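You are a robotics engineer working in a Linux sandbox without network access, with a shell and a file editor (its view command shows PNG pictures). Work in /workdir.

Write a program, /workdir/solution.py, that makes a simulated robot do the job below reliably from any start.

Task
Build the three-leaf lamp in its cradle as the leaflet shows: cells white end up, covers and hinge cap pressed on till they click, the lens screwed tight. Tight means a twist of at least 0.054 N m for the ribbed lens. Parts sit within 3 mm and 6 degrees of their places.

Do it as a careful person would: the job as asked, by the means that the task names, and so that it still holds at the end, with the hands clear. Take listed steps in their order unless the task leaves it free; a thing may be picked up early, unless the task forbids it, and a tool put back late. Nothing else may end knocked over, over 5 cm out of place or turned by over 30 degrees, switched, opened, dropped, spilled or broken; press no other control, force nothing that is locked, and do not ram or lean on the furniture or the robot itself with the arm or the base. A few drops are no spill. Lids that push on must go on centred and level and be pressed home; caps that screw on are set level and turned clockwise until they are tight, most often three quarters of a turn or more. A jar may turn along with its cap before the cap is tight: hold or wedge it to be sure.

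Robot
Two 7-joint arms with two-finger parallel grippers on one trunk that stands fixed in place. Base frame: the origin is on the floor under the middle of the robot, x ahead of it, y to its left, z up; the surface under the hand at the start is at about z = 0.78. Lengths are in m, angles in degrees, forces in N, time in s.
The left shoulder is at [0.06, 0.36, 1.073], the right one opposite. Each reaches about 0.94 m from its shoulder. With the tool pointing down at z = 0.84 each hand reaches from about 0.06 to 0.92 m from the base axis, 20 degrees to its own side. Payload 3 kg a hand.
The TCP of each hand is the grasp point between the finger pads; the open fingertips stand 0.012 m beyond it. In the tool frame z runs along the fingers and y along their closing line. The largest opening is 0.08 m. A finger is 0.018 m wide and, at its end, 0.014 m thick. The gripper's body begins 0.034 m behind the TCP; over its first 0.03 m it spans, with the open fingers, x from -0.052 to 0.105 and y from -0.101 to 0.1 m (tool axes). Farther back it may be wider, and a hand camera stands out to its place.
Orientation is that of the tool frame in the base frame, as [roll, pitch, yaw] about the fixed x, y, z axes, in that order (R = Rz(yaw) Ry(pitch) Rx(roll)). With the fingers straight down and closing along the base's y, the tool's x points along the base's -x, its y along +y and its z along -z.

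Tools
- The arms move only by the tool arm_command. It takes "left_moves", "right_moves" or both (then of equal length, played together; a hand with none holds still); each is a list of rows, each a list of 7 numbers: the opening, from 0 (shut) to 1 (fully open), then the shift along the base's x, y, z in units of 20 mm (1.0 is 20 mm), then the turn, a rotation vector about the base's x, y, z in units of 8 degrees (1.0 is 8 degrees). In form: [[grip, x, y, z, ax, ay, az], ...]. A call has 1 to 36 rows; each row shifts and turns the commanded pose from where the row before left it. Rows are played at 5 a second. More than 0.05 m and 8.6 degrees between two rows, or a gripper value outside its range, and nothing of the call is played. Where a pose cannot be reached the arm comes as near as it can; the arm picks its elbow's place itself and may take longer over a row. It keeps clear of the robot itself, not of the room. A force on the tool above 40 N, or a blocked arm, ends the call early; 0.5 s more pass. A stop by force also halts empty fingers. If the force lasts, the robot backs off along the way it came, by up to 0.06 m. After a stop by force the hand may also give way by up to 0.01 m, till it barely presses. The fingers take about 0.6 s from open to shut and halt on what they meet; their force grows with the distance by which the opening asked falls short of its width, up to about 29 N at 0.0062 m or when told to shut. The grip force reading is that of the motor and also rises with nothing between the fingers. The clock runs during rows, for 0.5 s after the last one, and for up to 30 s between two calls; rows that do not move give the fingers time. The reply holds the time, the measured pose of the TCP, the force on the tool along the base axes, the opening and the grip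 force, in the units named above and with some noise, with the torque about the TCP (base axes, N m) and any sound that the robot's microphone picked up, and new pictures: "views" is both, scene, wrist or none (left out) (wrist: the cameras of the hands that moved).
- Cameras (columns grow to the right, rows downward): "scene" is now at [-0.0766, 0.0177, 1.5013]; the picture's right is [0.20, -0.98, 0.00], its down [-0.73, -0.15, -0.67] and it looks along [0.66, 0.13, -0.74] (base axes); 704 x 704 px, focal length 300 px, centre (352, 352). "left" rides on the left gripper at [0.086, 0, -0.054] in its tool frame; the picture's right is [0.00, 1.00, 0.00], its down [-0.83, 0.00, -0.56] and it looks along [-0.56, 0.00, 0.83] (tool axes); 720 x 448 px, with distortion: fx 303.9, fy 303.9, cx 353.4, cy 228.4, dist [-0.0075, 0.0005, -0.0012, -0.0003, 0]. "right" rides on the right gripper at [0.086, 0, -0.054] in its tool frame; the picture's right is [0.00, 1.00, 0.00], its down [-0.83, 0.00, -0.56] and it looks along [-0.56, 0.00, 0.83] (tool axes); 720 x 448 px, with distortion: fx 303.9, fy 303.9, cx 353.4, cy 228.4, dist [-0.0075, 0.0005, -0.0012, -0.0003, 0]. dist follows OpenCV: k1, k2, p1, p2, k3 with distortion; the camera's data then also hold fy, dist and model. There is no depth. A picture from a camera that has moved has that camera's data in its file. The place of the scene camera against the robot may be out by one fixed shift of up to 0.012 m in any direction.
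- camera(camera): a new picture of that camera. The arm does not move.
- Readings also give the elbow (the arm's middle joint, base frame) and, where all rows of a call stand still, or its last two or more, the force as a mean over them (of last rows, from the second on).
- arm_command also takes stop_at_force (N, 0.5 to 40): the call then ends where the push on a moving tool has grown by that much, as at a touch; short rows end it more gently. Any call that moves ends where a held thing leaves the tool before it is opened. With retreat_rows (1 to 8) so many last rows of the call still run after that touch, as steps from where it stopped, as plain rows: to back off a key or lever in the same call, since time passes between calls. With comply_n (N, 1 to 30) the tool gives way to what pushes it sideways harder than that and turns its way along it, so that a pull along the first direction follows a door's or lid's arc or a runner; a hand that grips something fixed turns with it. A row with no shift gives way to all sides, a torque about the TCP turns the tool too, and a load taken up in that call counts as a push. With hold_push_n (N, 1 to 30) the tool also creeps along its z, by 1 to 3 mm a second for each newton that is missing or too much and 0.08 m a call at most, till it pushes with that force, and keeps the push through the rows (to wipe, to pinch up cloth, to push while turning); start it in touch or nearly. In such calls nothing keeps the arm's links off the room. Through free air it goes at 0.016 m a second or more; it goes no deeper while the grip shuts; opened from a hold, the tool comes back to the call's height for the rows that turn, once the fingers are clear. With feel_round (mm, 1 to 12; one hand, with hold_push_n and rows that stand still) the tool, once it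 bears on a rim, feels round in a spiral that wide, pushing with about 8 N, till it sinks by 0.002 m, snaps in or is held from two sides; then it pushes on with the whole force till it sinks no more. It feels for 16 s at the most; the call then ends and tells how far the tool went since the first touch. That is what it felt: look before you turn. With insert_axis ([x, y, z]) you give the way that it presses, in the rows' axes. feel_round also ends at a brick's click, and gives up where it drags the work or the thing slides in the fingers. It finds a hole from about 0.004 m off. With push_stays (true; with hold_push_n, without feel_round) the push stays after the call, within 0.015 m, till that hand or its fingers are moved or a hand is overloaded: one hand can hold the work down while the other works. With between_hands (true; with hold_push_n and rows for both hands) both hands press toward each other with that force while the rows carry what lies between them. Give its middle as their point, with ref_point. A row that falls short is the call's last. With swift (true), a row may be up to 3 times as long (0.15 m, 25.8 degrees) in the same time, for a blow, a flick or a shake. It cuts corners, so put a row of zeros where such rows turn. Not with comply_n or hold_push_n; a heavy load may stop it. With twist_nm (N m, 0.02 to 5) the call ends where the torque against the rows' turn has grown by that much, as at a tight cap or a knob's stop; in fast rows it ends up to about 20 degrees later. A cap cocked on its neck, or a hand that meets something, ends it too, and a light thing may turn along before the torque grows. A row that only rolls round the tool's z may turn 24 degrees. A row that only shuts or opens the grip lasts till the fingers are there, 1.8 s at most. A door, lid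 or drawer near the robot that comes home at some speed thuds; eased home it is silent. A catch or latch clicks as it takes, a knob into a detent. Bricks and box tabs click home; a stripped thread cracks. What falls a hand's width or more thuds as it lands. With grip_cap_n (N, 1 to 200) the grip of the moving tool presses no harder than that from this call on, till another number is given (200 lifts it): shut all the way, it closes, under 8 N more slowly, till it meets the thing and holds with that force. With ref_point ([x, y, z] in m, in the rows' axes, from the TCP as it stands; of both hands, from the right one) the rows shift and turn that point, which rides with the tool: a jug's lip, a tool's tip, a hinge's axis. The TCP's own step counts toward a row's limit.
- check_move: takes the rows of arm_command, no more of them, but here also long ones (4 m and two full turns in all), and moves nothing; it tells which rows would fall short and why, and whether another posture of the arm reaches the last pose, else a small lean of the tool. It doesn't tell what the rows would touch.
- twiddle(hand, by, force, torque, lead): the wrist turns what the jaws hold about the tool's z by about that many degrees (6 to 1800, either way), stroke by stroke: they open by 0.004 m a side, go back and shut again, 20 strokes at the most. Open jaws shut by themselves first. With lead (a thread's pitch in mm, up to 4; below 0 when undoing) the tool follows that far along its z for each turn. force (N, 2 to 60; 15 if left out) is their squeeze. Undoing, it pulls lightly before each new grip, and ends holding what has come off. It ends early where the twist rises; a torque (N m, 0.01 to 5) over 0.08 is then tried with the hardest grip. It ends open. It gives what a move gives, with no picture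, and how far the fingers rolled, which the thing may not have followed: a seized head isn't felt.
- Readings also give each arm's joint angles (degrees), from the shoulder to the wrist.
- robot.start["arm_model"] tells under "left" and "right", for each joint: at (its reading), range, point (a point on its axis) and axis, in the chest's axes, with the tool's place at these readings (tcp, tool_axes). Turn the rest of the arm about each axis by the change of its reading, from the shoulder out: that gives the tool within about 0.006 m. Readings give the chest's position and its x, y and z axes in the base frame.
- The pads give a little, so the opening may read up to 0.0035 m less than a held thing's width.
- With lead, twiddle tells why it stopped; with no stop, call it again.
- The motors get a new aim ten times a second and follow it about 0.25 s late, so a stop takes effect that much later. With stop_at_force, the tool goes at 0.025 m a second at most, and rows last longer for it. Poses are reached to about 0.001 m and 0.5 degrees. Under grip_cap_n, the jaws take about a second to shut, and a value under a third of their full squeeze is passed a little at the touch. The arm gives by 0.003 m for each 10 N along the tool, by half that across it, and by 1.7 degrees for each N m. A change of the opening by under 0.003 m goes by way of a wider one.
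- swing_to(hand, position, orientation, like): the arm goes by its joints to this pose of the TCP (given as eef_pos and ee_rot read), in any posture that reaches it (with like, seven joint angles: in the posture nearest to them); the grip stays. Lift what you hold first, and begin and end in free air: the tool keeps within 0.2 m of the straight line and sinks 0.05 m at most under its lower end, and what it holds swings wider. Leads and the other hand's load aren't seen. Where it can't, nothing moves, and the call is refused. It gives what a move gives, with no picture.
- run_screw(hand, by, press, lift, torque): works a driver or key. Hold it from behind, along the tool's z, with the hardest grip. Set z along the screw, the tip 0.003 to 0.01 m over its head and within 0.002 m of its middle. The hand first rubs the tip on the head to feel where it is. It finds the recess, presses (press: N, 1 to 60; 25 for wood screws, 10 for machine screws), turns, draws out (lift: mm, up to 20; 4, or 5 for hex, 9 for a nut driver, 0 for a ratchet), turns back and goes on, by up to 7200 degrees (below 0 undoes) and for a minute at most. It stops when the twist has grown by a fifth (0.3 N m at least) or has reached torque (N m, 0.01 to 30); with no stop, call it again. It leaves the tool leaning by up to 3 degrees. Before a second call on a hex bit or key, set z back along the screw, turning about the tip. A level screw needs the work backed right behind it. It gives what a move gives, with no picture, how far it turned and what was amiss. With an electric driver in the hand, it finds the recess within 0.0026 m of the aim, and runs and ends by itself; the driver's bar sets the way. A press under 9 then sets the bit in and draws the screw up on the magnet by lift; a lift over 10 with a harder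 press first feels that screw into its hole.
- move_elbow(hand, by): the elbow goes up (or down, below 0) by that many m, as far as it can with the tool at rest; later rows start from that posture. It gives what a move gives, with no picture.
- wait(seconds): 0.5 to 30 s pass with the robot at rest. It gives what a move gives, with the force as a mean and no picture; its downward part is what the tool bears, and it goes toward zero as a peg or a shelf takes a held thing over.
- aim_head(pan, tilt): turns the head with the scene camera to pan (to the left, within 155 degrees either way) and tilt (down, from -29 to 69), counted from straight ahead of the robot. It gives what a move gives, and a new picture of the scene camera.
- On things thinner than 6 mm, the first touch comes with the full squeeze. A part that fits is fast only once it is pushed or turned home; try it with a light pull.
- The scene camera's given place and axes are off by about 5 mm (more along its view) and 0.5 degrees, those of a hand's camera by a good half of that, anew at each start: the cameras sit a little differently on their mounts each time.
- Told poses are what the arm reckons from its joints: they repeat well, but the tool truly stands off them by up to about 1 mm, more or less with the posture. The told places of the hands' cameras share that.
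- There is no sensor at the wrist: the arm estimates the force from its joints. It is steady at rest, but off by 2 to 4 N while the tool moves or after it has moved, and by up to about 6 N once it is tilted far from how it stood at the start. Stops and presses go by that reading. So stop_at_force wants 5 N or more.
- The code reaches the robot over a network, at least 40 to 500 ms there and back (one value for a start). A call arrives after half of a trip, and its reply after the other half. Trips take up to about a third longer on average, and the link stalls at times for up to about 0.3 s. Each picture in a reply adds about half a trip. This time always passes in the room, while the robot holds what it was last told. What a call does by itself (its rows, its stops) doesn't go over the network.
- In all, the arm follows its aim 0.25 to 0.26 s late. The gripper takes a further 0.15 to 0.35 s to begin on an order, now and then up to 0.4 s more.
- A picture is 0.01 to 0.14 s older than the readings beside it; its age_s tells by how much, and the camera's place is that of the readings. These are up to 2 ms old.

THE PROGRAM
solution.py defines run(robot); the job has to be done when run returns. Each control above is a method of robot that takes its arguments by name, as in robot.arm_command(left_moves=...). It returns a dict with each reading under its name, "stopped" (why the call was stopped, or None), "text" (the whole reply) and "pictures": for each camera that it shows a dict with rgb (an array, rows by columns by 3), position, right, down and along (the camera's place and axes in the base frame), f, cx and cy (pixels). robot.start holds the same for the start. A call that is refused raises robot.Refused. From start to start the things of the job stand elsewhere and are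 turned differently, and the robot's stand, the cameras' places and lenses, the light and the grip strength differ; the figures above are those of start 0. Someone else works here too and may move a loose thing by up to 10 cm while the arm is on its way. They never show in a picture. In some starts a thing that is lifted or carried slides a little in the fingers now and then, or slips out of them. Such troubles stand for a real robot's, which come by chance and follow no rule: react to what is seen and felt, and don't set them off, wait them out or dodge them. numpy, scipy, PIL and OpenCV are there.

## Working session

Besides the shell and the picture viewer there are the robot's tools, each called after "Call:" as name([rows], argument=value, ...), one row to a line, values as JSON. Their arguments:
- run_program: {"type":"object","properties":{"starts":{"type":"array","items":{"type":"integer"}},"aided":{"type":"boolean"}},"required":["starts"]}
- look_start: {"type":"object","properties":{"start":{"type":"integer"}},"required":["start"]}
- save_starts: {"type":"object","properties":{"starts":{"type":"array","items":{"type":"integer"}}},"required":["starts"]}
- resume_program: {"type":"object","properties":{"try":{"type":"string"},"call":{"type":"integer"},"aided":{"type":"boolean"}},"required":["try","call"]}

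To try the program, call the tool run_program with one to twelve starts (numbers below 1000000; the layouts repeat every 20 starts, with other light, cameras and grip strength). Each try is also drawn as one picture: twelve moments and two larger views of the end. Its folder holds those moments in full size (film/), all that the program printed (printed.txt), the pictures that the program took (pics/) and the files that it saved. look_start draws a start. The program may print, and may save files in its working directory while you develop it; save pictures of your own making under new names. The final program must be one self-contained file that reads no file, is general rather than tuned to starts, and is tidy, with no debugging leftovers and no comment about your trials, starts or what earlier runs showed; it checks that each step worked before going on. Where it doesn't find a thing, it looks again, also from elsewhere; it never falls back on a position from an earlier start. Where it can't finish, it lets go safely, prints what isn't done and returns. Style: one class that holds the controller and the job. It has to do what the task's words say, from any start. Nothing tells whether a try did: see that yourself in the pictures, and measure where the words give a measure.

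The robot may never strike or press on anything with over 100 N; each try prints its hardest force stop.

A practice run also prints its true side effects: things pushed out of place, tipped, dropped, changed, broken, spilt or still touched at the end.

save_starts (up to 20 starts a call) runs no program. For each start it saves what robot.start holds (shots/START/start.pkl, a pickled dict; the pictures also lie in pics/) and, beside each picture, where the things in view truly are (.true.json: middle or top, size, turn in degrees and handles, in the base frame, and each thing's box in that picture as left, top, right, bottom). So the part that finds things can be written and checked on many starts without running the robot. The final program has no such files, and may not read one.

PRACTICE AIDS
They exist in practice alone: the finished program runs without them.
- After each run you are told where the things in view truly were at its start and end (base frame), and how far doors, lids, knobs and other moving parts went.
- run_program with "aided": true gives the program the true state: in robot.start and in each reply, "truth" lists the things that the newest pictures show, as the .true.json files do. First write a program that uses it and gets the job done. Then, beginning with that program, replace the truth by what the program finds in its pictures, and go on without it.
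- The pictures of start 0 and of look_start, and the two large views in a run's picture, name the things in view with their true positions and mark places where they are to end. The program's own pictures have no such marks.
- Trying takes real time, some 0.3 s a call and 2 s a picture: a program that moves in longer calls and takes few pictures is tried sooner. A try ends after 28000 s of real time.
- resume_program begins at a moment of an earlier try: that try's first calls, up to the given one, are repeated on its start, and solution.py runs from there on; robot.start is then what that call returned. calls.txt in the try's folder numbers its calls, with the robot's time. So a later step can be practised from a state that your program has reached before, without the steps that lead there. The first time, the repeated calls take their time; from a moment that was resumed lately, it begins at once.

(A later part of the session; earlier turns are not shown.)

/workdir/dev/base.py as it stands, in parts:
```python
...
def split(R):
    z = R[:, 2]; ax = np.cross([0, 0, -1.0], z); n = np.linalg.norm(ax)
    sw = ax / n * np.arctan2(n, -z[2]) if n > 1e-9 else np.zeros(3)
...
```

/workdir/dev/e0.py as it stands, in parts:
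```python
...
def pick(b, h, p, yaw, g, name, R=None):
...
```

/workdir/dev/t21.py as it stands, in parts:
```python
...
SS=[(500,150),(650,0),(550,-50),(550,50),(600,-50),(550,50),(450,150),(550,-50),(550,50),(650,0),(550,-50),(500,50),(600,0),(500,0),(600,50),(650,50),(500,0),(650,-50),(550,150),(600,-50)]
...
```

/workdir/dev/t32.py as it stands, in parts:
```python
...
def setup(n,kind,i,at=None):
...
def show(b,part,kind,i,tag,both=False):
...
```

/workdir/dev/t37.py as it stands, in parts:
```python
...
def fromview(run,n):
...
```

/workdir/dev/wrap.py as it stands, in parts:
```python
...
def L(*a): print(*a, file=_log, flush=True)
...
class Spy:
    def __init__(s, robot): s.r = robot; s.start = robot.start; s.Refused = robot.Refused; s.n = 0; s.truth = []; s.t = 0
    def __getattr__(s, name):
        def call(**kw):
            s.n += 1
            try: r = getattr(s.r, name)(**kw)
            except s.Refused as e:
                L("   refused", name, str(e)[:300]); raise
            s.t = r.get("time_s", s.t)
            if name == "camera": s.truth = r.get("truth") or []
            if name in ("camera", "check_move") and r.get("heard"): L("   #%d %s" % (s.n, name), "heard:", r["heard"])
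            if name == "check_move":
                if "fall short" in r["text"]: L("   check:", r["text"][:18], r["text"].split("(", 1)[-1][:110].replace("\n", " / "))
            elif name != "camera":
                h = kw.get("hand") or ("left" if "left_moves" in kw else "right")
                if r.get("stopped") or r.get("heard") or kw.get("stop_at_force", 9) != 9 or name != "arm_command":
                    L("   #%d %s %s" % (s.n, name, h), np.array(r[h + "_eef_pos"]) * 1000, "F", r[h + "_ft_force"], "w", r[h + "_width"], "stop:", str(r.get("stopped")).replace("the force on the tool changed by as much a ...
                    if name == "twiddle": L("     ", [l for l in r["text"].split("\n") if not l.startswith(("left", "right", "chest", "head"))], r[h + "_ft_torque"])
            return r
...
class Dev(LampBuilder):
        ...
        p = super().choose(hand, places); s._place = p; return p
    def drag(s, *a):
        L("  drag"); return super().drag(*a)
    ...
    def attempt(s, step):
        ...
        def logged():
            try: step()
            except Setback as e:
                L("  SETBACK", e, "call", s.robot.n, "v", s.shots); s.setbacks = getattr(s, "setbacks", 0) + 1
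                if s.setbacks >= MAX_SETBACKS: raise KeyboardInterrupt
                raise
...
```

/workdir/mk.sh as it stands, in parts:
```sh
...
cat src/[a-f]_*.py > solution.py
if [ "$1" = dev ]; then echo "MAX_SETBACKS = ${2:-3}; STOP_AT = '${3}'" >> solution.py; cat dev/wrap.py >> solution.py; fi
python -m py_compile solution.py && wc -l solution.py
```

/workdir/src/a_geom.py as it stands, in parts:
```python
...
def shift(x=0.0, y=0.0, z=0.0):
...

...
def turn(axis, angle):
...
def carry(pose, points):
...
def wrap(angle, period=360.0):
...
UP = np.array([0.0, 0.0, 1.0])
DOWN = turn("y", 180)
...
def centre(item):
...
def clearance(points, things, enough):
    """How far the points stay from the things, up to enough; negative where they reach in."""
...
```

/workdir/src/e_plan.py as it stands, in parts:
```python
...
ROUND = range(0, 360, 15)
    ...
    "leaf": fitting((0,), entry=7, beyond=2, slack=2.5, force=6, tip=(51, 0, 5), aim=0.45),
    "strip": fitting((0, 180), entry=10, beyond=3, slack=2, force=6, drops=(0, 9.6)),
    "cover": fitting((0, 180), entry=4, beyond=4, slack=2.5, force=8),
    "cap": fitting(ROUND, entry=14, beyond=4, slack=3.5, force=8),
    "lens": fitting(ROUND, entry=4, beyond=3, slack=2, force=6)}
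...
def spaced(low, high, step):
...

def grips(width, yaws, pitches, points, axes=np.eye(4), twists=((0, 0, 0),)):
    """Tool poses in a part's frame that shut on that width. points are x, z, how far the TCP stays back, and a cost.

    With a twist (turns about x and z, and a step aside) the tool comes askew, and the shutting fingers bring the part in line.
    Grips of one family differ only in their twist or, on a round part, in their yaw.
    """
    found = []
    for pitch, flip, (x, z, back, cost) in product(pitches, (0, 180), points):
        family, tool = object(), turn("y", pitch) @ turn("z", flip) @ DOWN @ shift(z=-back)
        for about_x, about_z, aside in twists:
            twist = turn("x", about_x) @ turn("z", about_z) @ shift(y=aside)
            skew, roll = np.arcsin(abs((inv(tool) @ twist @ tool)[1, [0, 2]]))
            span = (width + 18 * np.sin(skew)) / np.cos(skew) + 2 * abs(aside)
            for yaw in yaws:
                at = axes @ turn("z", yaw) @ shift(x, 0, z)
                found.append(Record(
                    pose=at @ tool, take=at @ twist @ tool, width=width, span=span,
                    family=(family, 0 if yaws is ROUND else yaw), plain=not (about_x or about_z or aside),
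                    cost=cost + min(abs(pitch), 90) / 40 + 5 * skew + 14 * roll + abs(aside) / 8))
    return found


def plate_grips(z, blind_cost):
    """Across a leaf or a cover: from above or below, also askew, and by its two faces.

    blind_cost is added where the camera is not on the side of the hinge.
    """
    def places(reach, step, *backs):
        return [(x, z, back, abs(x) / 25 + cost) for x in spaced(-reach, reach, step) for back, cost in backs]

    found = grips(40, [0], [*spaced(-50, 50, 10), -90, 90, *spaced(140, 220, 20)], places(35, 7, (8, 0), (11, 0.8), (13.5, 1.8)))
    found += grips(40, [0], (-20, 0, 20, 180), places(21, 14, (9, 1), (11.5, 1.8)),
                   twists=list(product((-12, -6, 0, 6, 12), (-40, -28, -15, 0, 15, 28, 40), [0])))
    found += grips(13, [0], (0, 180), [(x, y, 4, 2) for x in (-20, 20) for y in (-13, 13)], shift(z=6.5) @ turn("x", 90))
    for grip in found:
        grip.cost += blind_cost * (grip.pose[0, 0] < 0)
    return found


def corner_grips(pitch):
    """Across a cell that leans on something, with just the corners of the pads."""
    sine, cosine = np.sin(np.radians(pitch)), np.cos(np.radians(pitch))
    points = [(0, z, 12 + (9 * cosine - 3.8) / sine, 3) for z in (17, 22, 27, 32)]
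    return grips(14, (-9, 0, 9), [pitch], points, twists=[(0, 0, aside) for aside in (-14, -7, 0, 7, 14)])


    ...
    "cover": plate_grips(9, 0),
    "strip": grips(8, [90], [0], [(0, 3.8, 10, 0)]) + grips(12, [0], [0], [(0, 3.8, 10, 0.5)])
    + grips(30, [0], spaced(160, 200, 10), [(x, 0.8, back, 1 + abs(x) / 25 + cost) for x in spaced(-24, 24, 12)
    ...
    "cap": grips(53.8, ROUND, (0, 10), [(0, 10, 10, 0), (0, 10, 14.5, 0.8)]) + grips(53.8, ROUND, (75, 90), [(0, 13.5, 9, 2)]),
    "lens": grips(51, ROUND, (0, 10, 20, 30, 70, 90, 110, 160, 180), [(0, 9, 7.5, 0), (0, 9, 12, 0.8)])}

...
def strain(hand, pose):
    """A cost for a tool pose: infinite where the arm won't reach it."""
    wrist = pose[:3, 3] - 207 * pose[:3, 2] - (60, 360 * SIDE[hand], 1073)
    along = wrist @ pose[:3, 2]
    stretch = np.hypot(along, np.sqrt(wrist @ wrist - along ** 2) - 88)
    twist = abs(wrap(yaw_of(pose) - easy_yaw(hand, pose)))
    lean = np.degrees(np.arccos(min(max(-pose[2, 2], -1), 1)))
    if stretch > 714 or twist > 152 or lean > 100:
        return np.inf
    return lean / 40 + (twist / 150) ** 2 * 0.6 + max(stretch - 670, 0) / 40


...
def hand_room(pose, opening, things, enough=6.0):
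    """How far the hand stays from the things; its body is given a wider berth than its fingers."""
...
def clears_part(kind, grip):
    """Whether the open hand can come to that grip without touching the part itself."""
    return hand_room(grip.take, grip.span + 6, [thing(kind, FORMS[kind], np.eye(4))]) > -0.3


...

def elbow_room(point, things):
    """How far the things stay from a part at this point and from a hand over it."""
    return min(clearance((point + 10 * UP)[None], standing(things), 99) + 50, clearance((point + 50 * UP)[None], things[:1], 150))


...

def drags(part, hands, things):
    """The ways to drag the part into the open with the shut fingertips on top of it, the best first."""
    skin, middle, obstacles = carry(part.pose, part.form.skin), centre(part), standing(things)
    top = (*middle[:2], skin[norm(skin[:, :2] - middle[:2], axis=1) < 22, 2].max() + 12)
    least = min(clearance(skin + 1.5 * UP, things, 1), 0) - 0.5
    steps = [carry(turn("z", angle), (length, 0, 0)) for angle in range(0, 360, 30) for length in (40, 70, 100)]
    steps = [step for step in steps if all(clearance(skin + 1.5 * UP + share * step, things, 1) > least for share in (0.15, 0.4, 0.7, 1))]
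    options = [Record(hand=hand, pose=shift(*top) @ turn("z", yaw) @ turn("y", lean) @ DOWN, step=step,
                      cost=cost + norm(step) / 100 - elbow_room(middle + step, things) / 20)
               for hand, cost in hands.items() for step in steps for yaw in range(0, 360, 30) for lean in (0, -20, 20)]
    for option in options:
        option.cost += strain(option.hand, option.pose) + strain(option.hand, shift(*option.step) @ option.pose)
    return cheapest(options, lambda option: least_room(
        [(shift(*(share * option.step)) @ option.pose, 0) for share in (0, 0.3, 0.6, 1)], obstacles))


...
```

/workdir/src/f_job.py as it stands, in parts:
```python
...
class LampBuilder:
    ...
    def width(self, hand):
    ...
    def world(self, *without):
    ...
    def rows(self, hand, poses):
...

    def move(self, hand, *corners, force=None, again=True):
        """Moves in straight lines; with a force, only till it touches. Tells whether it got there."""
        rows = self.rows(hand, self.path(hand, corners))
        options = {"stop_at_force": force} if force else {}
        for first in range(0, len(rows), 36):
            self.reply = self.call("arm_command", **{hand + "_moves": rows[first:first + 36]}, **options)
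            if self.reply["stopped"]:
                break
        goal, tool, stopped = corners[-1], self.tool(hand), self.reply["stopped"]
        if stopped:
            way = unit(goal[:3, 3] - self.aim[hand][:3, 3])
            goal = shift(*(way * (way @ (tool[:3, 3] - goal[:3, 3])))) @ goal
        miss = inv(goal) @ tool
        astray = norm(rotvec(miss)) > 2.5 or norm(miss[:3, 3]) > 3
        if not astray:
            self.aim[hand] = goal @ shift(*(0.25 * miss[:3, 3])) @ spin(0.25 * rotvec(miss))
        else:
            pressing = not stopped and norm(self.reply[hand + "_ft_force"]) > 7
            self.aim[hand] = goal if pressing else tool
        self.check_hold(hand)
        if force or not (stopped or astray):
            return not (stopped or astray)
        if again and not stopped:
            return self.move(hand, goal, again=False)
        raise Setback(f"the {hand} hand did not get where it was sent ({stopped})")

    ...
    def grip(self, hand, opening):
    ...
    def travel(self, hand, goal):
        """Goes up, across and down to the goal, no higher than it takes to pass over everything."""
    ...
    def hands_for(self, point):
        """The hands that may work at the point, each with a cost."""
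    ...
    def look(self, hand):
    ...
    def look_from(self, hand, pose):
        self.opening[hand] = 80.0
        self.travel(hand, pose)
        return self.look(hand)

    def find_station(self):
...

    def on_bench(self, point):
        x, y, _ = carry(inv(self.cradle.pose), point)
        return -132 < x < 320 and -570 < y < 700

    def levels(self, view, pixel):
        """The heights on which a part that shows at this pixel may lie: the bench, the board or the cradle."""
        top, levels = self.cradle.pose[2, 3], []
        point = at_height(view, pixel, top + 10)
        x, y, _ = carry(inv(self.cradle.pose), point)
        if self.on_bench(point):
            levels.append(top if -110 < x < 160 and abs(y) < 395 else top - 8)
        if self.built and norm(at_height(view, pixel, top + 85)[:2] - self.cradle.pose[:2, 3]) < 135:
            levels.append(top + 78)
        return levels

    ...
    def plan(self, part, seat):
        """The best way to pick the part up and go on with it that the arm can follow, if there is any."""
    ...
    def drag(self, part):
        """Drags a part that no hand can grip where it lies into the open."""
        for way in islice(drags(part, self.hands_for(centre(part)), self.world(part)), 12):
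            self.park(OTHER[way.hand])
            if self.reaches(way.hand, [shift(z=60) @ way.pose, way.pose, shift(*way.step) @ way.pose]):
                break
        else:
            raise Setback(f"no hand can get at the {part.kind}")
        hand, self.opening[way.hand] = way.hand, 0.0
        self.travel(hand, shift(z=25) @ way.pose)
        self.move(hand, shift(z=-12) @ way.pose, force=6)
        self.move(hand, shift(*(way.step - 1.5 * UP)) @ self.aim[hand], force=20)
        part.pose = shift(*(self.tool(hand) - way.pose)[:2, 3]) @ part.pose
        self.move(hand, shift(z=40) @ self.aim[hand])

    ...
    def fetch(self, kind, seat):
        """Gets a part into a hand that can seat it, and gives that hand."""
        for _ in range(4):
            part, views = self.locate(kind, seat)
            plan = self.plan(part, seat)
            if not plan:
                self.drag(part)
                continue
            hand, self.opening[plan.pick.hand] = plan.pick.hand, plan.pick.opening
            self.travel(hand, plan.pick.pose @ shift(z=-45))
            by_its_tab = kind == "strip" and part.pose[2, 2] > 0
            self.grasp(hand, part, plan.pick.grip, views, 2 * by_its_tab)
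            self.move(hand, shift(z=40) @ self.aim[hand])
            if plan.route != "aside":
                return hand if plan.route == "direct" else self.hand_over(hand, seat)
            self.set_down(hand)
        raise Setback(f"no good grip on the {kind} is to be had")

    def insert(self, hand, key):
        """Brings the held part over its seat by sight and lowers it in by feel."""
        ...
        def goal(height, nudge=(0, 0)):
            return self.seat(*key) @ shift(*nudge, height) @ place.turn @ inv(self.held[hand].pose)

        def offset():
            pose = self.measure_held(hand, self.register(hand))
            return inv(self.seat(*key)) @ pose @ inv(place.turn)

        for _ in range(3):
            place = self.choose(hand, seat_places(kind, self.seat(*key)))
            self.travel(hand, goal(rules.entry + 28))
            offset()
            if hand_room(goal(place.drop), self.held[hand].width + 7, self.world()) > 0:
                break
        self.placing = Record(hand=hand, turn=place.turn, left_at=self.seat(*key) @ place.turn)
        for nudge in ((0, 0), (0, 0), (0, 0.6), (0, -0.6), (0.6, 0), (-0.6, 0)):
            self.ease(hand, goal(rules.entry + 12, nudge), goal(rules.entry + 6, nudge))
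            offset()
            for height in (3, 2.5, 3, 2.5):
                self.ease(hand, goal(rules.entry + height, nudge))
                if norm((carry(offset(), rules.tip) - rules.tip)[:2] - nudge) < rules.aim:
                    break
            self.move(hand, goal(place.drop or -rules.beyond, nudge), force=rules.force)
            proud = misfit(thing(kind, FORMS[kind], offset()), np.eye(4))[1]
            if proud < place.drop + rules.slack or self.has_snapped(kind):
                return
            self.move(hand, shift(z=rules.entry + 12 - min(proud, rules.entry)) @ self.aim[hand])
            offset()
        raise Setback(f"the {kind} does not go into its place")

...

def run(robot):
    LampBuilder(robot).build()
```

```bash
cd /workdir && for r in 028_start12 028_start18 023_start9 020_start9; do echo $r; grep -B7 -A3 "SETBACK the strip slipped" runs/$r/log.txt | sed -e 's/change \[[^]]*\] //' -e 's/arm_command //' | cut -c1-200; done; grep -h "held v" runs/02[3478]*/log.txt | python -c "
import sys,re,numpy as np
a=[]
for l in sys.stdin:
    m=re.search(r'change \[([^]]*)\]',l); a.append([float(x) for x in m.group(1).split()])
a=np.array(a); print(len(a),(np.linalg.norm(a[:,:3],axis=1)>3).sum())"
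```

```text
028_start12
== install ('strip', 1) call 255 t 349.1 cpu 74 v 94 snaps 0
  located v96 strip 1.23 flat (625.6 -203.1 797.2 | yaw 90.4 tilt 0.1) e-t [ 0.6  1.9 -0.2] y-90.0 t0
  plan direct right cost 3.31 grip [ 0.   0.  13.8] [-0. -0. -1.] cam 0.0 twist [0. 0. 0.] w 8 open 22 drop 0 cpu 0
   #264 right [ 626.6 -203.6  811.1] F [-0.1, 0.5, -0.6] w 0.0222 stop: stopped in row 2 (right hand): F heard: None
  grasp v97 (625.5 -203.5 797.0 | yaw 90.5 tilt 0.3) e-t [ 0.5  1.5 -0.4] y-90.0 t0 width 7.0
   #266 right [ 625.9 -203.7  851.4] F [-0.1, -0.3, 0.0] w 0.0 stop: stopped in row 3 (right hand): the held thing left the tool heard: None
   miss [ 0.1 -0.2  0.3] [-0.1  0.  -0.2] goal [ 625.8 -203.5  851.1] lean/yaw [0.  0.3 0. ] 1 [-9.8, 28.0, 25.2, 118.6, -19.0, 37.5, 27.5] [-0.1, -0.3, 0.0] w 0.0
  SETBACK the strip slipped out of the fingers call 266 v 97
== install ('strip', 1) call 268 t 365.7 cpu 77 v 97 snaps 0
  located v99 strip 1.21 flat (703.5 -202.7 797.2 | yaw 90.3 tilt 0.2) e-t [ 0.6  2.3 -0.2] y-90.0 t0
  plan direct right cost 3.56 grip [ 0.   0.  13.8] [-0. -0. -1.] cam 0.0 twist [0. 0. 0.] w 8 open 22 drop 0 cpu 0
028_start18
== install ('strip', 1) call 229 t 437.5 cpu 67 v 80 snaps 0
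  located v82 strip 1.25 flat (497.1 -55.1 797.0 | yaw 90.1 tilt 0.0) e-t [ 0.1 -0.1 -0.4] y-90.0 t0
  plan direct right cost 5.06 grip [-0.   0.  13.8] [ 0.  0. -1.] cam -1.0 twist [0. 0. 0.] w 12 open 26 drop 9.6 cpu 0
   #239 right [496.7 -53.9 811.4] F [0.4, -0.7, 1.6] w 0.0257 stop: stopped in row 2 (right hand): F heard: None
  grasp v83 (497.3 -54.1 797.0 | yaw 90.1 tilt 0.1) e-t [ 0.3  0.9 -0.4] y-90.0 t0 width 10.9
   #243 right [506.1 207.8 931.2] F [0.9, 0.7, -0.8] w 0.0 stop: stopped in row 11 (right hand): the held thing left the tool heard: None
   miss [ -1.3 -15.7  20. ] [-0.9  0.2  1.6] goal [507.4 223.5 911.2] lean/yaw [ 0.2 -0.1  0. ] 120 [25.9, 45.0, 35.3, 80.7, -27.0, 63.5, -53.1] [0.9, 0.7, -0.8] w 0.0
  SETBACK the strip slipped out of the fingers call 243 v 83
== install ('strip', 1) call 245 t 473.5 cpu 68 v 83 snaps 0
  located v85 strip 1.18 flat (654.5 -54.9 796.8 | yaw 90.1 tilt 0.1) e-t [ 1.5  0.1 -0.6] y-90.0 t0
  plan direct right cost 3.61 grip [ 0.   0.  13.8] [-0. -0. -1.] cam 0.0 twist [0. 0. 0.] w 8 open 22 drop 0 cpu 0
023_start9
== install ('strip', 2) call 234 t 350.8 cpu 66 v 75
  located v77 strip 1.18 flat (752.4 -204.6 796.5 | yaw 90.1 tilt 0.1) e-t [-0.6  0.4 -0.9] y-90.0 t0
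  plan direct right cost 3.82 grip [ 0.   0.  13.8] [-0. -0. -1.] twist [0. 0. 0.] w 8 open 22 drop 0 cpu 0
   #243 right [ 753.4 -205.3  810.7] F [-1.2, -0.1, 0.6] w 0.022 stop: stopped in row 2 (right hand): F heard: None
  grasp v78 (752.4 -204.6 796.4 | yaw 89.9 tilt 0.3) e-t [-0.5  0.4 -1. ] y-90.0 t0 width 7.2
   #247 right [ 645.8 -108.   911.8] F [0.5, -0.5, 0.4] w 0.0 stop: stopped in row 19 (right hand): the held thing left the tool heard: None
   miss [ 37.4 -33.8   0.2] [ 0.   0.2 39.3] goal [607.8 -73.7 910.9] lean/yaw [-0.1  0.2  0. ] 150 [-16.0, 34.8, 44.1, 105.5, -30.4, 52.3, -68.3] [0.5, -0.5, 0.4] w 0.0
  SETBACK the strip slipped out of the fingers call 247 v 78
  located v82 strip 1.00  (631.7 -149.3 794.7 | yaw -150.4 tilt 172.0) e-t [-1.6  0.5  1.1] y30.0 t173
  SETBACK no hand can take the strip to its place call 257 v 82
  located v84 strip 1.00  (631.6 -149.6 794.8 | yaw -150.4 tilt 172.1) e-t [-1.7  0.3  1.2] y30.0 t173
020_start9
== install ('strip', 2) call 231 t 340.7 cpu 54 v 77
  located v79 strip 1.19 flat (752.4 -205.1 796.3 | yaw 90.0 tilt 0.0) e-t [-0.6 -0.1 -1.1] y-90.0 t0
  plan right cost 3.73 grip [ 0.   0.  13.8] [-0. -0. -1.] w 8 open 22 drop 0
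   #240 right [ 752.7 -205.5  810.5] F [-0.8, 1.1, -0.7] w 0.022 stop: stopped in row 2 (right hand): F heard: None
  grasped v80 (752.4 -205.4 796.2 | yaw 90.1 tilt 0.1) e-t [-0.6 -0.4 -1.2] y-90.0 t0 width 7.2
   #243 right [630.7 -95.5 911.7] F [0.6, -0.1, 0.4] w 0.0 stop: stopped in row 21 (right hand): the held thing left the tool heard: None
   miss [ 21.7 -21.8   0.1] [ 0.   0.3 23.7] goal [608.2 -73.8 910.7] lean/yaw [-0.1  0.2  0. ] 150.81061168168424 [-16.2, 33.9, 45.5, 107.7, -30.8, 51.5, -82.7] [0.6, -0.1, 0.4] w 0.0
  SETBACK the strip slipped out of the fingers call 243 v 80
  located v84 strip 0.96  (612.6 -128.7 795.4 | yaw -133.7 tilt 165.7) e-t [-1.9 -0.3  0.9] y46.0 t168
  SETBACK no hand can take the strip to its place call 253 v 84
  located v86 strip 0.99  (612.5 -129.0 795.2 | yaw -133.8 tilt 165.9) e-t [-1.9 -0.6  0.7] y46.0 t168
1293 22
```

```bash
cd /workdir && python - <<'EOF'
import glob,re,numpy as np
for f in sorted(glob.glob('runs/02[3478]*/log.txt')):
    cur=None;k=0
    for l in open(f):
        if l.startswith('== '): cur=l[3:l.index(' call')]
        if l.startswith('  grasp'): k=0; g=l
        if l.startswith('  plan'): pl=l
        m=re.search(r'held v\d+ change \[([^]]*)\]',l)
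        if m:
            a=np.array([float(x) for x in m.group(1).split()]); k+=1
            if np.linalg.norm(a[:3])>2.5 or np.linalg.norm(a[3:])>6: print(f[5:-8],cur,k,a,re.search(r'twist \[[^]]*\]',pl).group(0))
EOF
```

```text
023_start0 install ('cover', 2) 1 [ 5.7 -0.5 -1.3  0.8  0.2 -4.9] twist [ 0.  0. 28.]
023_start1 install ('cell', 1) 3 [-8.2  0.   9.1 -0.2 23.3  0. ] twist [ 0.  0. -0.]
023_start1 install ('leaf', 1) 1 [-0.9  0.   5.   0.1  2.   0.1] twist [0. 0. 0.]
023_start8 install ('cell', 0) 1 [-7.2 -0.   5.2 -0.3 14.2 -0.2] twist [0. 0. 0.]
024_start15 install ('strip', 1) 4 [ 3.7  0.   0.  -0.2 -0.5 -0. ] twist [0. 0. 0.]
024_start17 install ('strip', 1) 4 [ 3.2  0.   0.4 -0.3 -1.8  0.3] twist [0. 0. 0.]
024_start17 install ('cover', 2) 1 [ 0.5 -0.3  2.5 -1.8 -6.2  0.7] twist [0. 0. 0.]
024_start3 install ('cell', 2) 1 [ 1.  -0.1  2.8 -0.9 -0.6  0.6] twist [-0. -0.  0.]
024_start3 install ('cover', 2) 1 [-1.8 -0.1 -1.8 -0.6 -1.3  1.5] twist [15. -1. 24.]
024_start6 install ('leaf', 1) 1 [ 3.6 -0.  -0.2  0.1  0.3  0.4] twist [ 0.  0. 15.]
024_start6 install ('cover', 1) 1 [14.9  0.4  6.1  2.3  8.3  1.1] twist [ 19.   2. -36.]
024_start8 install ('cell', 0) 1 [ 2.3  0.  -1.2  0.2 -0.7 -0.3] twist [0. 0. 0.]
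024_start9 install ('leaf', 0) 1 [ 0.1 -0.   5.6  0.5 -3.2  0. ] twist [0. 0. 0.]
024_start9 install ('leaf', 2) 1 [-0.1  0.2  3.2  0.3 -4.3 -0.3] twist [ 0.  0. -0.]
024_start9 install ('cover', 2) 1 [-0.6 -0.1  3.9  0.1 -0.4 -0. ] twist [0. 0. 0.]
027_start10 install ('strip', 2) 7 [ 6.7  0.2  0.1  0.1 -1.   0.2] twist [0. 0. 0.]
027_start11 install ('strip', 2) 4 [ 6.4  0.3  0.3  0.  -0.8  0.2] twist [0. 0. 0.]
027_start11 install ('cover', 1) 1 [-0.7  0.1  2.9 -0.1 -0.7 -0.1] twist [0. 0. 0.]
027_start16 install ('leaf', 0) 1 [ 0.4  0.   3.1 -0.1 -0.9  0.1] twist [0. 0. 0.]
027_start16 install ('strip', 2) 4 [ 6.8 -0.  -0.1 -0.2  1.2  0.2] twist [0. 0. 0.]
027_start2 install ('leaf', 1) 1 [-0.3  0.   3.2  0.2  0.8 -0. ] twist [0. 0. 0.]
027_start2 install ('strip', 1) 5 [ 2.1  0.1 -2.1  2.4  2.9 -2.2] twist [0. 0. 0.]
027_start2 install ('strip', 1) 6 [-2.4 -0.1  1.9 -2.2 -2.3  2.2] twist [0. 0. 0.]
027_start2 install ('strip', 1) 9 [ 3.9  0.   0.1  0.2 -1.3 -0.3] twist [0. 0. 0.]
028_start12 install ('strip', 1) 4 [ 3.8  0.1  0.   0.1 -0.8 -0.2] twist [0. 0. 0.]
028_start14 install ('strip', 2) 4 [ 6.2  0.  -1.3 -0.   1.8 -0.1] twist [0. 0. 0.]
028_start14 install ('lens', 0) 2 [ 1.5 -0.2  3.5 -1.3 -1.3 -0.3] twist [0. 0. 0.]
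028_start18 install ('strip', 1) 4 [ 3.5  0.   0.1  0.1 -1.2 -0.2] twist [0. 0. 0.]
```

```bash
cd /workdir && cat dev/t21.py | cut -c1-260; cat dev/t32.py | cut -c1-260
```

```text
import time, json
from lib import *
def layout(n):
    T=[]
    for cam in('scene','left','right'):
        for t in json.load(open(f'/workdir/shots/{n}/pics/000_{cam}.true.json'))['things']:
            if all(t['name']!=o['name'] or norm(np.subtract(t['centre'],o['centre']))>0.002 for o in T): T.append(t)
    return T
SS=[(500,150),(650,0),(550,-50),(550,50),(600,-50),(550,50),(450,150),(550,-50),(550,50),(650,0),(550,-50),(500,50),(600,0),(500,0),(600,50),(650,50),(500,0),(650,-50),(550,150),(600,-50)]
class Fake(LampBuilder):
    def __init__(s,n):
        s.built={}; s.loose=[]; s.held={}; s.play={}; s.aim={h:shift(400,0,1000) for h in SIDE}
        s.set_station(shift(*SS[n],788))
        s.station.append(thing('leaflet',FORMS['leaflet'],shift(SS[n][0]+(180 if n==7 else 174),SS[n][1]+{7:73,11:12,19:-10}.get(n,20),780)))
        for t in layout(n):
            k,T=truthpose(t)
            if k in COUNT:
                it=thing(k,FORMS[k],T); it.tilt=t['tilt']; c=np.array(t['centre'])*1000
                if t['tilt']>1:
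                    def tilted(a): return thing(k,FORMS[k],shift(*c)@turn('z',a)@turn('y',t['tilt'])@turn('z',-a)@shift(*-c)@T)
                    it.pose=min((tilted(a) for a in range(0,360,3)),key=lambda o:unrest(o,s.station)).pose
                    if k=='hub': it.pose=shift(*c)@turn('y',90)@turn('z',60)@shift(z=-37.5)
                    if k=='cell' and t['tilt']<80: it.pose=tilted(0).pose
                s.loose.append(it)
from t21 import *
def setup(n,kind,i,at=None):
    b=Fake(n); part=min([p for p in b.loose if p.kind==kind],key=lambda p:norm(centre(p)[:2]-at))
    for k,j in [(k,j) for k,c in COUNT.items() for j in range(c)]:
        if (k,j)==(kind,i): break
        b.built[k,j]=thing(k,FORMS[k],b.seat(k,j)); q=next(p for p in b.loose if p.kind==k and p is not part); b.loose=[p for p in b.loose if p is not q]
    return b,part
def ly(p): return 'lean %s yaw %.0f'%(rotvec(facing(-p[:3,2]))[:2].round(),yaw_of(p))
def show(b,part,kind,i,tag,both=False):
    seat=b.seat(kind,i); things=b.world(part); hands=b.hands_for(centre(part)); t0=time.time(); done=set()
    for q in picks(part,hands,things,b.routes(part,seat)):
        if q.route in done: continue
        done.add(q.route); pl=q.pick; name=q.route
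        print(tag,kind,name,'%.0fs'%(time.time()-t0),end=' ')
        print(pl.hand,'cost %.1f'%q.cost,pl.grip.pose[:3,3].round(),pl.grip.pose[:3,2],'twist',rotvec(inv(pl.grip.pose)@pl.grip.take).round(),(inv(pl.grip.pose)@pl.grip.take)[:3,3].round(),'open %.0f'%pl.opening,'room %.1f'%hand_room(pl.pose,pl.opening,things)
        if not both or len(done)>1: break
    if not done:
        print(tag,kind,'NONE %.0fs'%(time.time()-t0),end=' '); w=next(drags(part,hands,things),None)
        print('drag',w and (w.hand,ly(w.pose),w.step.round()),'%.0fs'%(time.time()-t0))
if __name__=='__main__':
  for n,kind,i,at in((3,'cell',2,(721,52)),(17,'cell',2,(820,-29)),(8,'cell',2,(457,465)),(19,'hub',0,(822,226)),(0,'cover',2,(690,-121)),(3,'cover',2,(718,-271)),(6,'cover',2,(607,-226)),(19,'cover',2,(795,-405))):
    if sys.argv[1:] and kind not in sys.argv[1:]: continue
    b,part=setup(n,kind,i,at); show(b,part,kind,i,n,kind=='cell')
```

```bash
cd /workdir && cp -r src dev/src_028 && cat > dev/ed.py <<'EOF'
class Ed:
    def __init__(s,p): s.p='/workdir/'+p; s.s=open(s.p).read()
    def rep(s,a,b,n=1):
        assert s.s.count(a)==n,(a,s.s.count(a)); s.s=s.s.replace(a,b); return s
    def between(s,a,b,new):
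        i=s.s.index(a); s.s=s.s[:i]+new+s.s[s.s.index(b,i):]; return s
    def __enter__(s): return s
    def __exit__(s,t,*a):
        if not t: open(s.p,'w').write(s.s)
EOF
cd dev && python - <<'EOF'
from ed import Ed
with Ed('src/e_plan.py') as e:
    e.rep('drops=(0, 9.6))','drops=(0, 9.6, *range(12, 21, 2)))')
    e.rep('slack=3.5, force=8)','slack=3.5, force=8, drops=(0, 2.5, 5))')
    e.between('    "strip": grips(8','    "lens": grips','''    "strip": grips(30, [0], (-20, 0, 20), strip_points(24, (4, 0), (7, 2))) + grips(8, [90], [0], [(0, 3.8, 10, 5.5)])
    + grips(12, [0], [0], [(0, 3.8, 10, 6)]) + grips(30, [0], spaced(160, 200, 10), strip_points(24, (7, 1), (9, 1.5)))
    + grips(74, [90], spaced(150, 210, 10), strip_points(0, (7, 1.5), (9, 2))),
    "cap": grips(53.8, ROUND, (0, 10), [(0, 10, 10, 0), (0, 10, 14, 1.5)]) + grips(53.8, ROUND, (75, 90), [(0, 13.5, 9, 2)])
    + grips(18.2, ROUND, (165, 180, 195), [(0, 1, 4, 2), (0, 1, 7, 3)], aside=31.9),
''')
    e.rep('''def corner_grips(pitch):''','''def strip_points(reach, *backs):
    return [(x, 0.8, back, abs(x) / 25 + cost) for x in spaced(-reach, reach, 12) for back, cost in backs]


def corner_grips(pitch):''')
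    e.between('def grips(','def plate_grips','''def grips(width, yaws, pitches, points, axes=np.eye(4), twists=((0, 0, 0),), wall=0):
    """Tool poses in a part's frame that shut on that width. points are x, z, how far the TCP stays back, and a cost.

    With a twist (turns about x and z, and a step aside) the tool comes askew, and the shutting fingers bring the part in line.
    With wall, the grip is on a hollow part's wall, so far from its axis.
    Grips of one family differ only in their twist or, on a round part, in their yaw.
    """
    found = []
    for pitch, flip, (x, z, back, cost) in product(pitches, (0, 180), points):
        family, tool = object(), turn("y", pitch) @ turn("z", flip) @ DOWN @ shift(z=-back)
        for about_x, about_z, aside in twists:
            twist = turn("x", about_x) @ turn("z", about_z) @ shift(y=aside)
            skew, roll = np.arcsin(abs((inv(tool) @ twist @ tool)[1, [0, 2]]))
            span = (width + 18 * np.sin(skew)) / np.cos(skew) + 2 * abs(aside)
            for yaw in yaws:
                at = axes @ turn("z", yaw) @ shift(x, wall, z)
                found.append(Record(
                    pose=at @ tool, take=at @ twist @ tool, width=width, span=span, wall=wall,
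                    family=(family, 0 if yaws is ROUND else yaw), plain=not (about_x or about_z or aside),
                    cost=cost + min(abs(pitch), 90) / 40 + 5 * skew + 14 * roll + abs(aside) / 8))
    return found


''')
    e.rep('aside=31.9','wall=31.9')
    e.rep('    return hand_room(grip.take, grip.span + 6,','    return grip.wall or hand_room(grip.take, grip.span + 6,')
    e.rep('if stretch > 714 or twist','if not 200 < stretch < 714 or twist')
    e.rep('''def elbow_room(point, things):''','''def on_bench(board, point, margin=0):
    x, y, _ = carry(inv(board), point)
    return margin - 132 < x < 320 - margin and margin - 570 < y < 700 - margin


def elbow_room(point, things):''')
    e.rep('def drags(part, hands, things):','def drags(part, hands, board, things):')
    e.rep('''    steps = [step for step in steps if all(clearance(skin + 1.5 * UP + share * step, things, 1) > least for share in (0.15, 0.4, 0.7, 1))]
''','''    steps = [step for step in steps if on_bench(board, middle + step, 18)
             and all(clearance(skin + 1.5 * UP + share * step, things, 1) > least for share in (0.15, 0.4, 0.7, 1))]
''')
with Ed('src/f_job.py') as e:
    e.between('    def on_bench(self','    def levels(self','')
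    e.rep('self.on_bench(','on_bench(self.cradle.pose, ',2)
    e.rep('def move(self, hand, *corners, force=None, again=True):','def move(self, hand, *corners, force=None, again=True, **options):')
    e.rep('''        options = {"stop_at_force": force} if force else {}
''','''        if force:
            options["stop_at_force"] = force
''')
    e.rep('drags(part, self.hands_for(centre(part)), self.world(part))','drags(part, self.hands_for(centre(part)), self.cradle.pose, self.world(part))')
    e.rep('self.move(hand, shift(*(way.step - 1.5 * UP)) @ self.aim[hand], force=20)','self.move(hand, shift(*way.step) @ self.aim[hand], force=25, hold_push_n=6)')
    e.rep('''        self.opening[hand] = 80.0
        self.travel(hand, pose)
        return self.look(hand)
''','''        """A view from that pose, or from as near to it as the arm gets."""
        self.opening[hand] = 80.0
        with suppress(Setback):
            self.travel(hand, pose)
        return self.look(hand)
''')
    e.rep('''            self.travel(hand, goal(rules.entry + 28))
''','''            entry = max(rules.entry, place.drop)
            self.travel(hand, goal(entry + 28))
''')
    e.rep('goal(rules.entry + 12, nudge), goal(rules.entry + 6, nudge)','goal(entry + 12, nudge), goal(entry + 6, nudge)')
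    e.rep('goal(rules.entry + height, nudge)','goal(entry + height, nudge)')
    e.rep('shift(z=rules.entry + 12 - min(proud, rules.entry))','shift(z=entry + 12 - min(proud, entry))')
    e.rep('''            by_its_tab = kind == "strip" and part.pose[2, 2] > 0
''','''            by_its_tab = kind == "strip" and plan.pick.grip.width < 15
''')
with Ed('dev/wrap.py') as e:
    e.rep('''            s.n += 1
''','''            s.n += 1
            if s.drop and name == "arm_command" and len(kw.get(s.drop[0] + "_moves", ())) > 3:
                h, w = s.drop; s.drop = None; rows = [list(r) for r in kw[h + "_moves"]]; k = int(RNG.integers(0, len(rows) - 2)); rows = rows[:k + 4]
                for r in rows[k:]: r[0] = min((w + 10) / 80, 1)
                s.r.arm_command(**{h + "_moves": rows}); s.n += 1
                r = s.r.arm_command(**{h + "_moves": [[0] * 7] * 2}); r["stopped"] = "forced drop"; L("  FORCED", k, np.array(r[h + "_eef_pos"]) * 1000); return r
''')
    e.rep("s.truth = []; s.t = 0","s.truth = []; s.t = 0; s.drop = None")
    e.rep('''    def drag(s, *a):''','''    def insert(s, hand, key):
        s.tried = getattr(s, "tried", []) + [key]
        if s.tried.count(key) <= DROPS.get("n", 1) and RNG.random() < DROPS.get(key[0], 0): s.robot.drop = (hand, s.width(hand))
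        return super().insert(hand, key)
    def drag(s, *a):''')
    e.rep('''def run(robot):
''','''def run(robot):
    global RNG
    RNG = np.random.default_rng(int(sum(robot.start["left_eef_pos"]) * 1e4) + DROPS.get("seed", 0))
''')
    e.rep('''L("  SETBACK", e, "call", s.robot.n, "v", s.shots); s.setbacks = getattr(s, "setbacks", 0) + 1''','''L("  SETBACK", e, "call", s.robot.n, "v", s.shots); s.setbacks = getattr(s, "setbacks", 0) + ("slipped" not in str(e))''')
with Ed('mk.sh') as e:
    e.rep('''STOP_AT = '${3}'"''','''STOP_AT = '${3}'; DROPS = dict($4)"''')
with Ed('dev/t32.py') as e: e.rep('drags(part,hands,things)','drags(part,hands,b.cradle.pose,things)')
EOF
cat > t45.py <<'EOF'
from t37 import *
b,v=fromview('028_start18',95); part=[p for p in b.loose if p.kind=='strip'][0]; show(b,part,'strip',2,'18')
b,v=fromview('023_start9',84); part=[p for p in b.loose if p.kind=='strip'][0]; show(b,part,'strip',2,'9')
for n in (0,1,6,18):
    for i in range(3):
        b,part=setup(n,'strip',i,(SS[n][0]-54+78*i,SS[n][1]-205)); show(b,part,'strip',i,n)
    b,part=setup(n,'cap',0,(0,0)); show(b,part,'cap',0,n)
    part.pose=part.pose@shift(z=26.3)@turn('x',180); show(b,part,'cap',0,n)
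EOF
sed -i 's/s.built={}; s.loose=\[\]/s.snaps=0; s.built={}; s.loose=[]/' t21.py; sed -n '/print(pl.hand/p' t32.py | cut -c240-; python t45.py | cut -c1-230
```

```text
se,pl.opening,things),ly(pl.pose),'| then',ly(q.onward.pose),getattr(q.onward.place,'drop',q.onward.pose[:3,3].round()) if name!='over' else (ly(q.onward.taking),q.onward.taking[:3,3].round(),q.onward.grip.pose[:3,2:].T.round(1).tolist()))
18 strip NONE 0s drag ('left', 'lean [  0. -20.] yaw 180', array([ 0., 70.,  0.])) 1s
9 strip NONE 2s drag ('right', 'lean [20. -0.] yaw 90', array([70.,  0.,  0.])) 2s
0 strip direct 2s right cost 6.5 [ 0. -0.  5.] [-0.  0. -1.] twist [0. 0. 0.] [0. 0. 0.] open 44 room 2.3 lean [0. 0.] yaw 90 | then lean [0. 0.] yaw -0 20
0 strip direct 2s right cost 6.5 [ 0. -0.  5.] [-0.  0. -1.] twist [0. 0. 0.] [0. 0. 0.] open 44 room 2.3 lean [0. 0.] yaw 90 | then lean [0. 0.] yaw 120 20
0 strip direct 2s right cost 7.2 [12. -0.  5.] [-0.  0. -1.] twist [0. 0. 0.] [0. 0. 0.] open 44 room 2.3 lean [0. 0.] yaw 90 | then lean [0. 0.] yaw 60 20
0 cap direct 2s left cost 2.7 [-0.  0. 20.] [ 0.  0. -1.] twist [0. 0. 0.] [0. 0. 0.] open 68 room 6.0 lean [0. 0.] yaw -90 | then lean [0. 0.] yaw -60 5
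0 cap over 15s left cost 9.2 [-23.  23.  -3.] [-0. -0.  1.] twist [0. 0. 0.] [0. 0. 0.] open 32 room 6.0 lean [0. 0.] yaw -45 | then lean [-85. -31.] yaw -115 ('lean [85. 31.] yaw 95', array([407., -19., 970.]), [[-0.0, 0.0, -1.0]
1 strip direct 1s right cost 6.8 [ 0. -0.  5.] [-0.  0. -1.] twist [0. 0. 0.] [0. 0. 0.] open 44 room 2.3 lean [0. 0.] yaw 90 | then lean [0. 0.] yaw -0 20
1 strip direct 3s right cost 6.8 [ 0. -0.  5.] [-0.  0. -1.] twist [0. 0. 0.] [0. 0. 0.] open 44 room 2.3 lean [0. 0.] yaw 90 | then lean [0. 0.] yaw 120 20
1 strip direct 2s right cost 7.5 [12. -0.  5.] [-0.  0. -1.] twist [0. 0. 0.] [0. 0. 0.] open 44 room 2.3 lean [0. 0.] yaw 90 | then lean [0. 0.] yaw 60 20
1 cap direct 2s left cost 3.3 [-0.  0. 20.] [ 0.  0. -1.] twist [0. 0. 0.] [0. 0. 0.] open 68 room 6.0 lean [0. 0.] yaw -90 | then lean [0. 0.] yaw -60 5
1 cap over 13s left cost 9.8 [-23.  23.  -3.] [-0. -0.  1.] twist [0. 0. 0.] [0. 0. 0.] open 32 room 6.0 lean [0. 0.] yaw -45 | then lean [-85. -31.] yaw -85 ('lean [85. 31.] yaw 95', array([407., -19., 970.]), [[-0.0, -0.0, -1.0]
6 strip direct 2s right cost 6.3 [ 0. -0.  5.] [-0.  0. -1.] twist [0. 0. 0.] [0. 0. 0.] open 44 room 2.3 lean [0. 0.] yaw 90 | then lean [0. 0.] yaw 180 20
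6 strip direct 2s right cost 6.3 [ 0. -0.  5.] [-0.  0. -1.] twist [0. 0. 0.] [0. 0. 0.] open 44 room 2.3 lean [0. 0.] yaw 90 | then lean [0. 0.] yaw 120 20
6 strip direct 2s right cost 7.1 [12. -0.  5.] [-0.  0. -1.] twist [0. 0. 0.] [0. 0. 0.] open 44 room 2.3 lean [0. 0.] yaw 90 | then lean [0. 0.] yaw 60 20
6 cap direct 2s left cost 2.5 [-0.  0. 20.] [ 0.  0. -1.] twist [0. 0. 0.] [0. 0. 0.] open 68 room 6.0 lean [0. 0.] yaw -90 | then lean [0. 0.] yaw -60 5
6 cap over 17s left cost 9.0 [-23.  23.  -3.] [-0. -0.  1.] twist [0. 0. 0.] [0. 0. 0.] open 32 room 6.0 lean [0. 0.] yaw -45 | then lean [-85. -31.] yaw -115 ('lean [85. 31.] yaw 95', array([407., -19., 970.]), [[-0.0, 0.0, -1.0]
18 strip direct 2s right cost 7.2 [ 0. -0.  5.] [-0.  0. -1.] twist [0. 0. 0.] [0. 0. 0.] open 44 room 1.5 lean [0. 0.] yaw 90 | then lean [0. 0.] yaw -0 20
18 strip direct 2s right cost 6.6 [ 0. -0.  5.] [-0.  0. -1.] twist [0. 0. 0.] [0. 0. 0.] open 44 room 2.3 lean [0. 0.] yaw 90 | then lean [0. 0.] yaw 120 20
18 strip direct 2s right cost 7.3 [12. -0.  5.] [-0.  0. -1.] twist [0. 0. 0.] [0. 0. 0.] open 44 room 2.3 lean [0. 0.] yaw 90 | then lean [0. 0.] yaw 60 20
18 cap direct 2s left cost 2.9 [-0.  0. 20.] [ 0.  0. -1.] twist [0. 0. 0.] [0. 0. 0.] open 68 room 6.0 lean [0. 0.] yaw -90 | then lean [0. 0.] yaw -60 5
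18 cap over 12s left cost 9.4 [-23.  23.  -3.] [-0. -0.  1.] twist [0. 0. 0.] [0. 0. 0.] open 32 room 6.0 lean [0. 0.] yaw -45 | then lean [-85. -31.] yaw -85 ('lean [85. 31.] yaw 95', array([407., -19., 970.]), [[-0.0, -0.0, -1.0
```

```bash
cd /workdir; ls; wc -l src/*; cat mk.sh; ls dev
```

```text
__pycache__
dev
mk.sh
pics
runs
shots
solution.py
src
start0
v
  238 src/a_geom.py
  117 src/b_models.py
  191 src/c_vision.py
  199 src/d_detect.py
  329 src/e_plan.py
  705 src/f_job.py
 1779 total
#!/bin/bash
# usage: mk.sh dev [max setbacks] [stop at kind] | final
cd /workdir
cat src/[a-f]_*.py > solution.py
if [ "$1" = dev ]; then echo "MAX_SETBACKS = ${2:-3}; STOP_AT = '${3}'; DROPS = dict($4)" >> solution.py; cat dev/wrap.py >> solution.py; fi
python -m py_compile solution.py && wc -l solution.py
ba.py
base.py
cal0.pkl
cal12.pkl
data.py
e0.py
e1.py
e2.py
ed.py
exp_head.py
lib.py
meas.py
mont.py
mount_start0.pkl
mount_start12.pkl
mount_start20.pkl
mount_start23.pkl
mount_start24.pkl
mount_start28.pkl
mount_start37.pkl
mount_start39.pkl
opt.py
sec.sh
sh.py
src_020
src_023
src_024
src_028
sum.py
t1.py
t10.py
t11.py
t12.py
t13.py
t14.py
t15.py
t16.py
t17.py
t2.py
t20.py
t21.py
t22.py
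t23.py
t24.py
t25.py
t26.py
t27.py
t28.py
t29.py
t3.py
t30.py
t31.py
t32.py
t33.py
t34.py
t35.py
t36.py
t37.py
t38.py
t39.py
t4.py
t40.py
t41.py
t42.py
t43.py
t44.py
t45.py
t5.py
t6.py
t7.py
t8.py
t9.py
wrap.py
```

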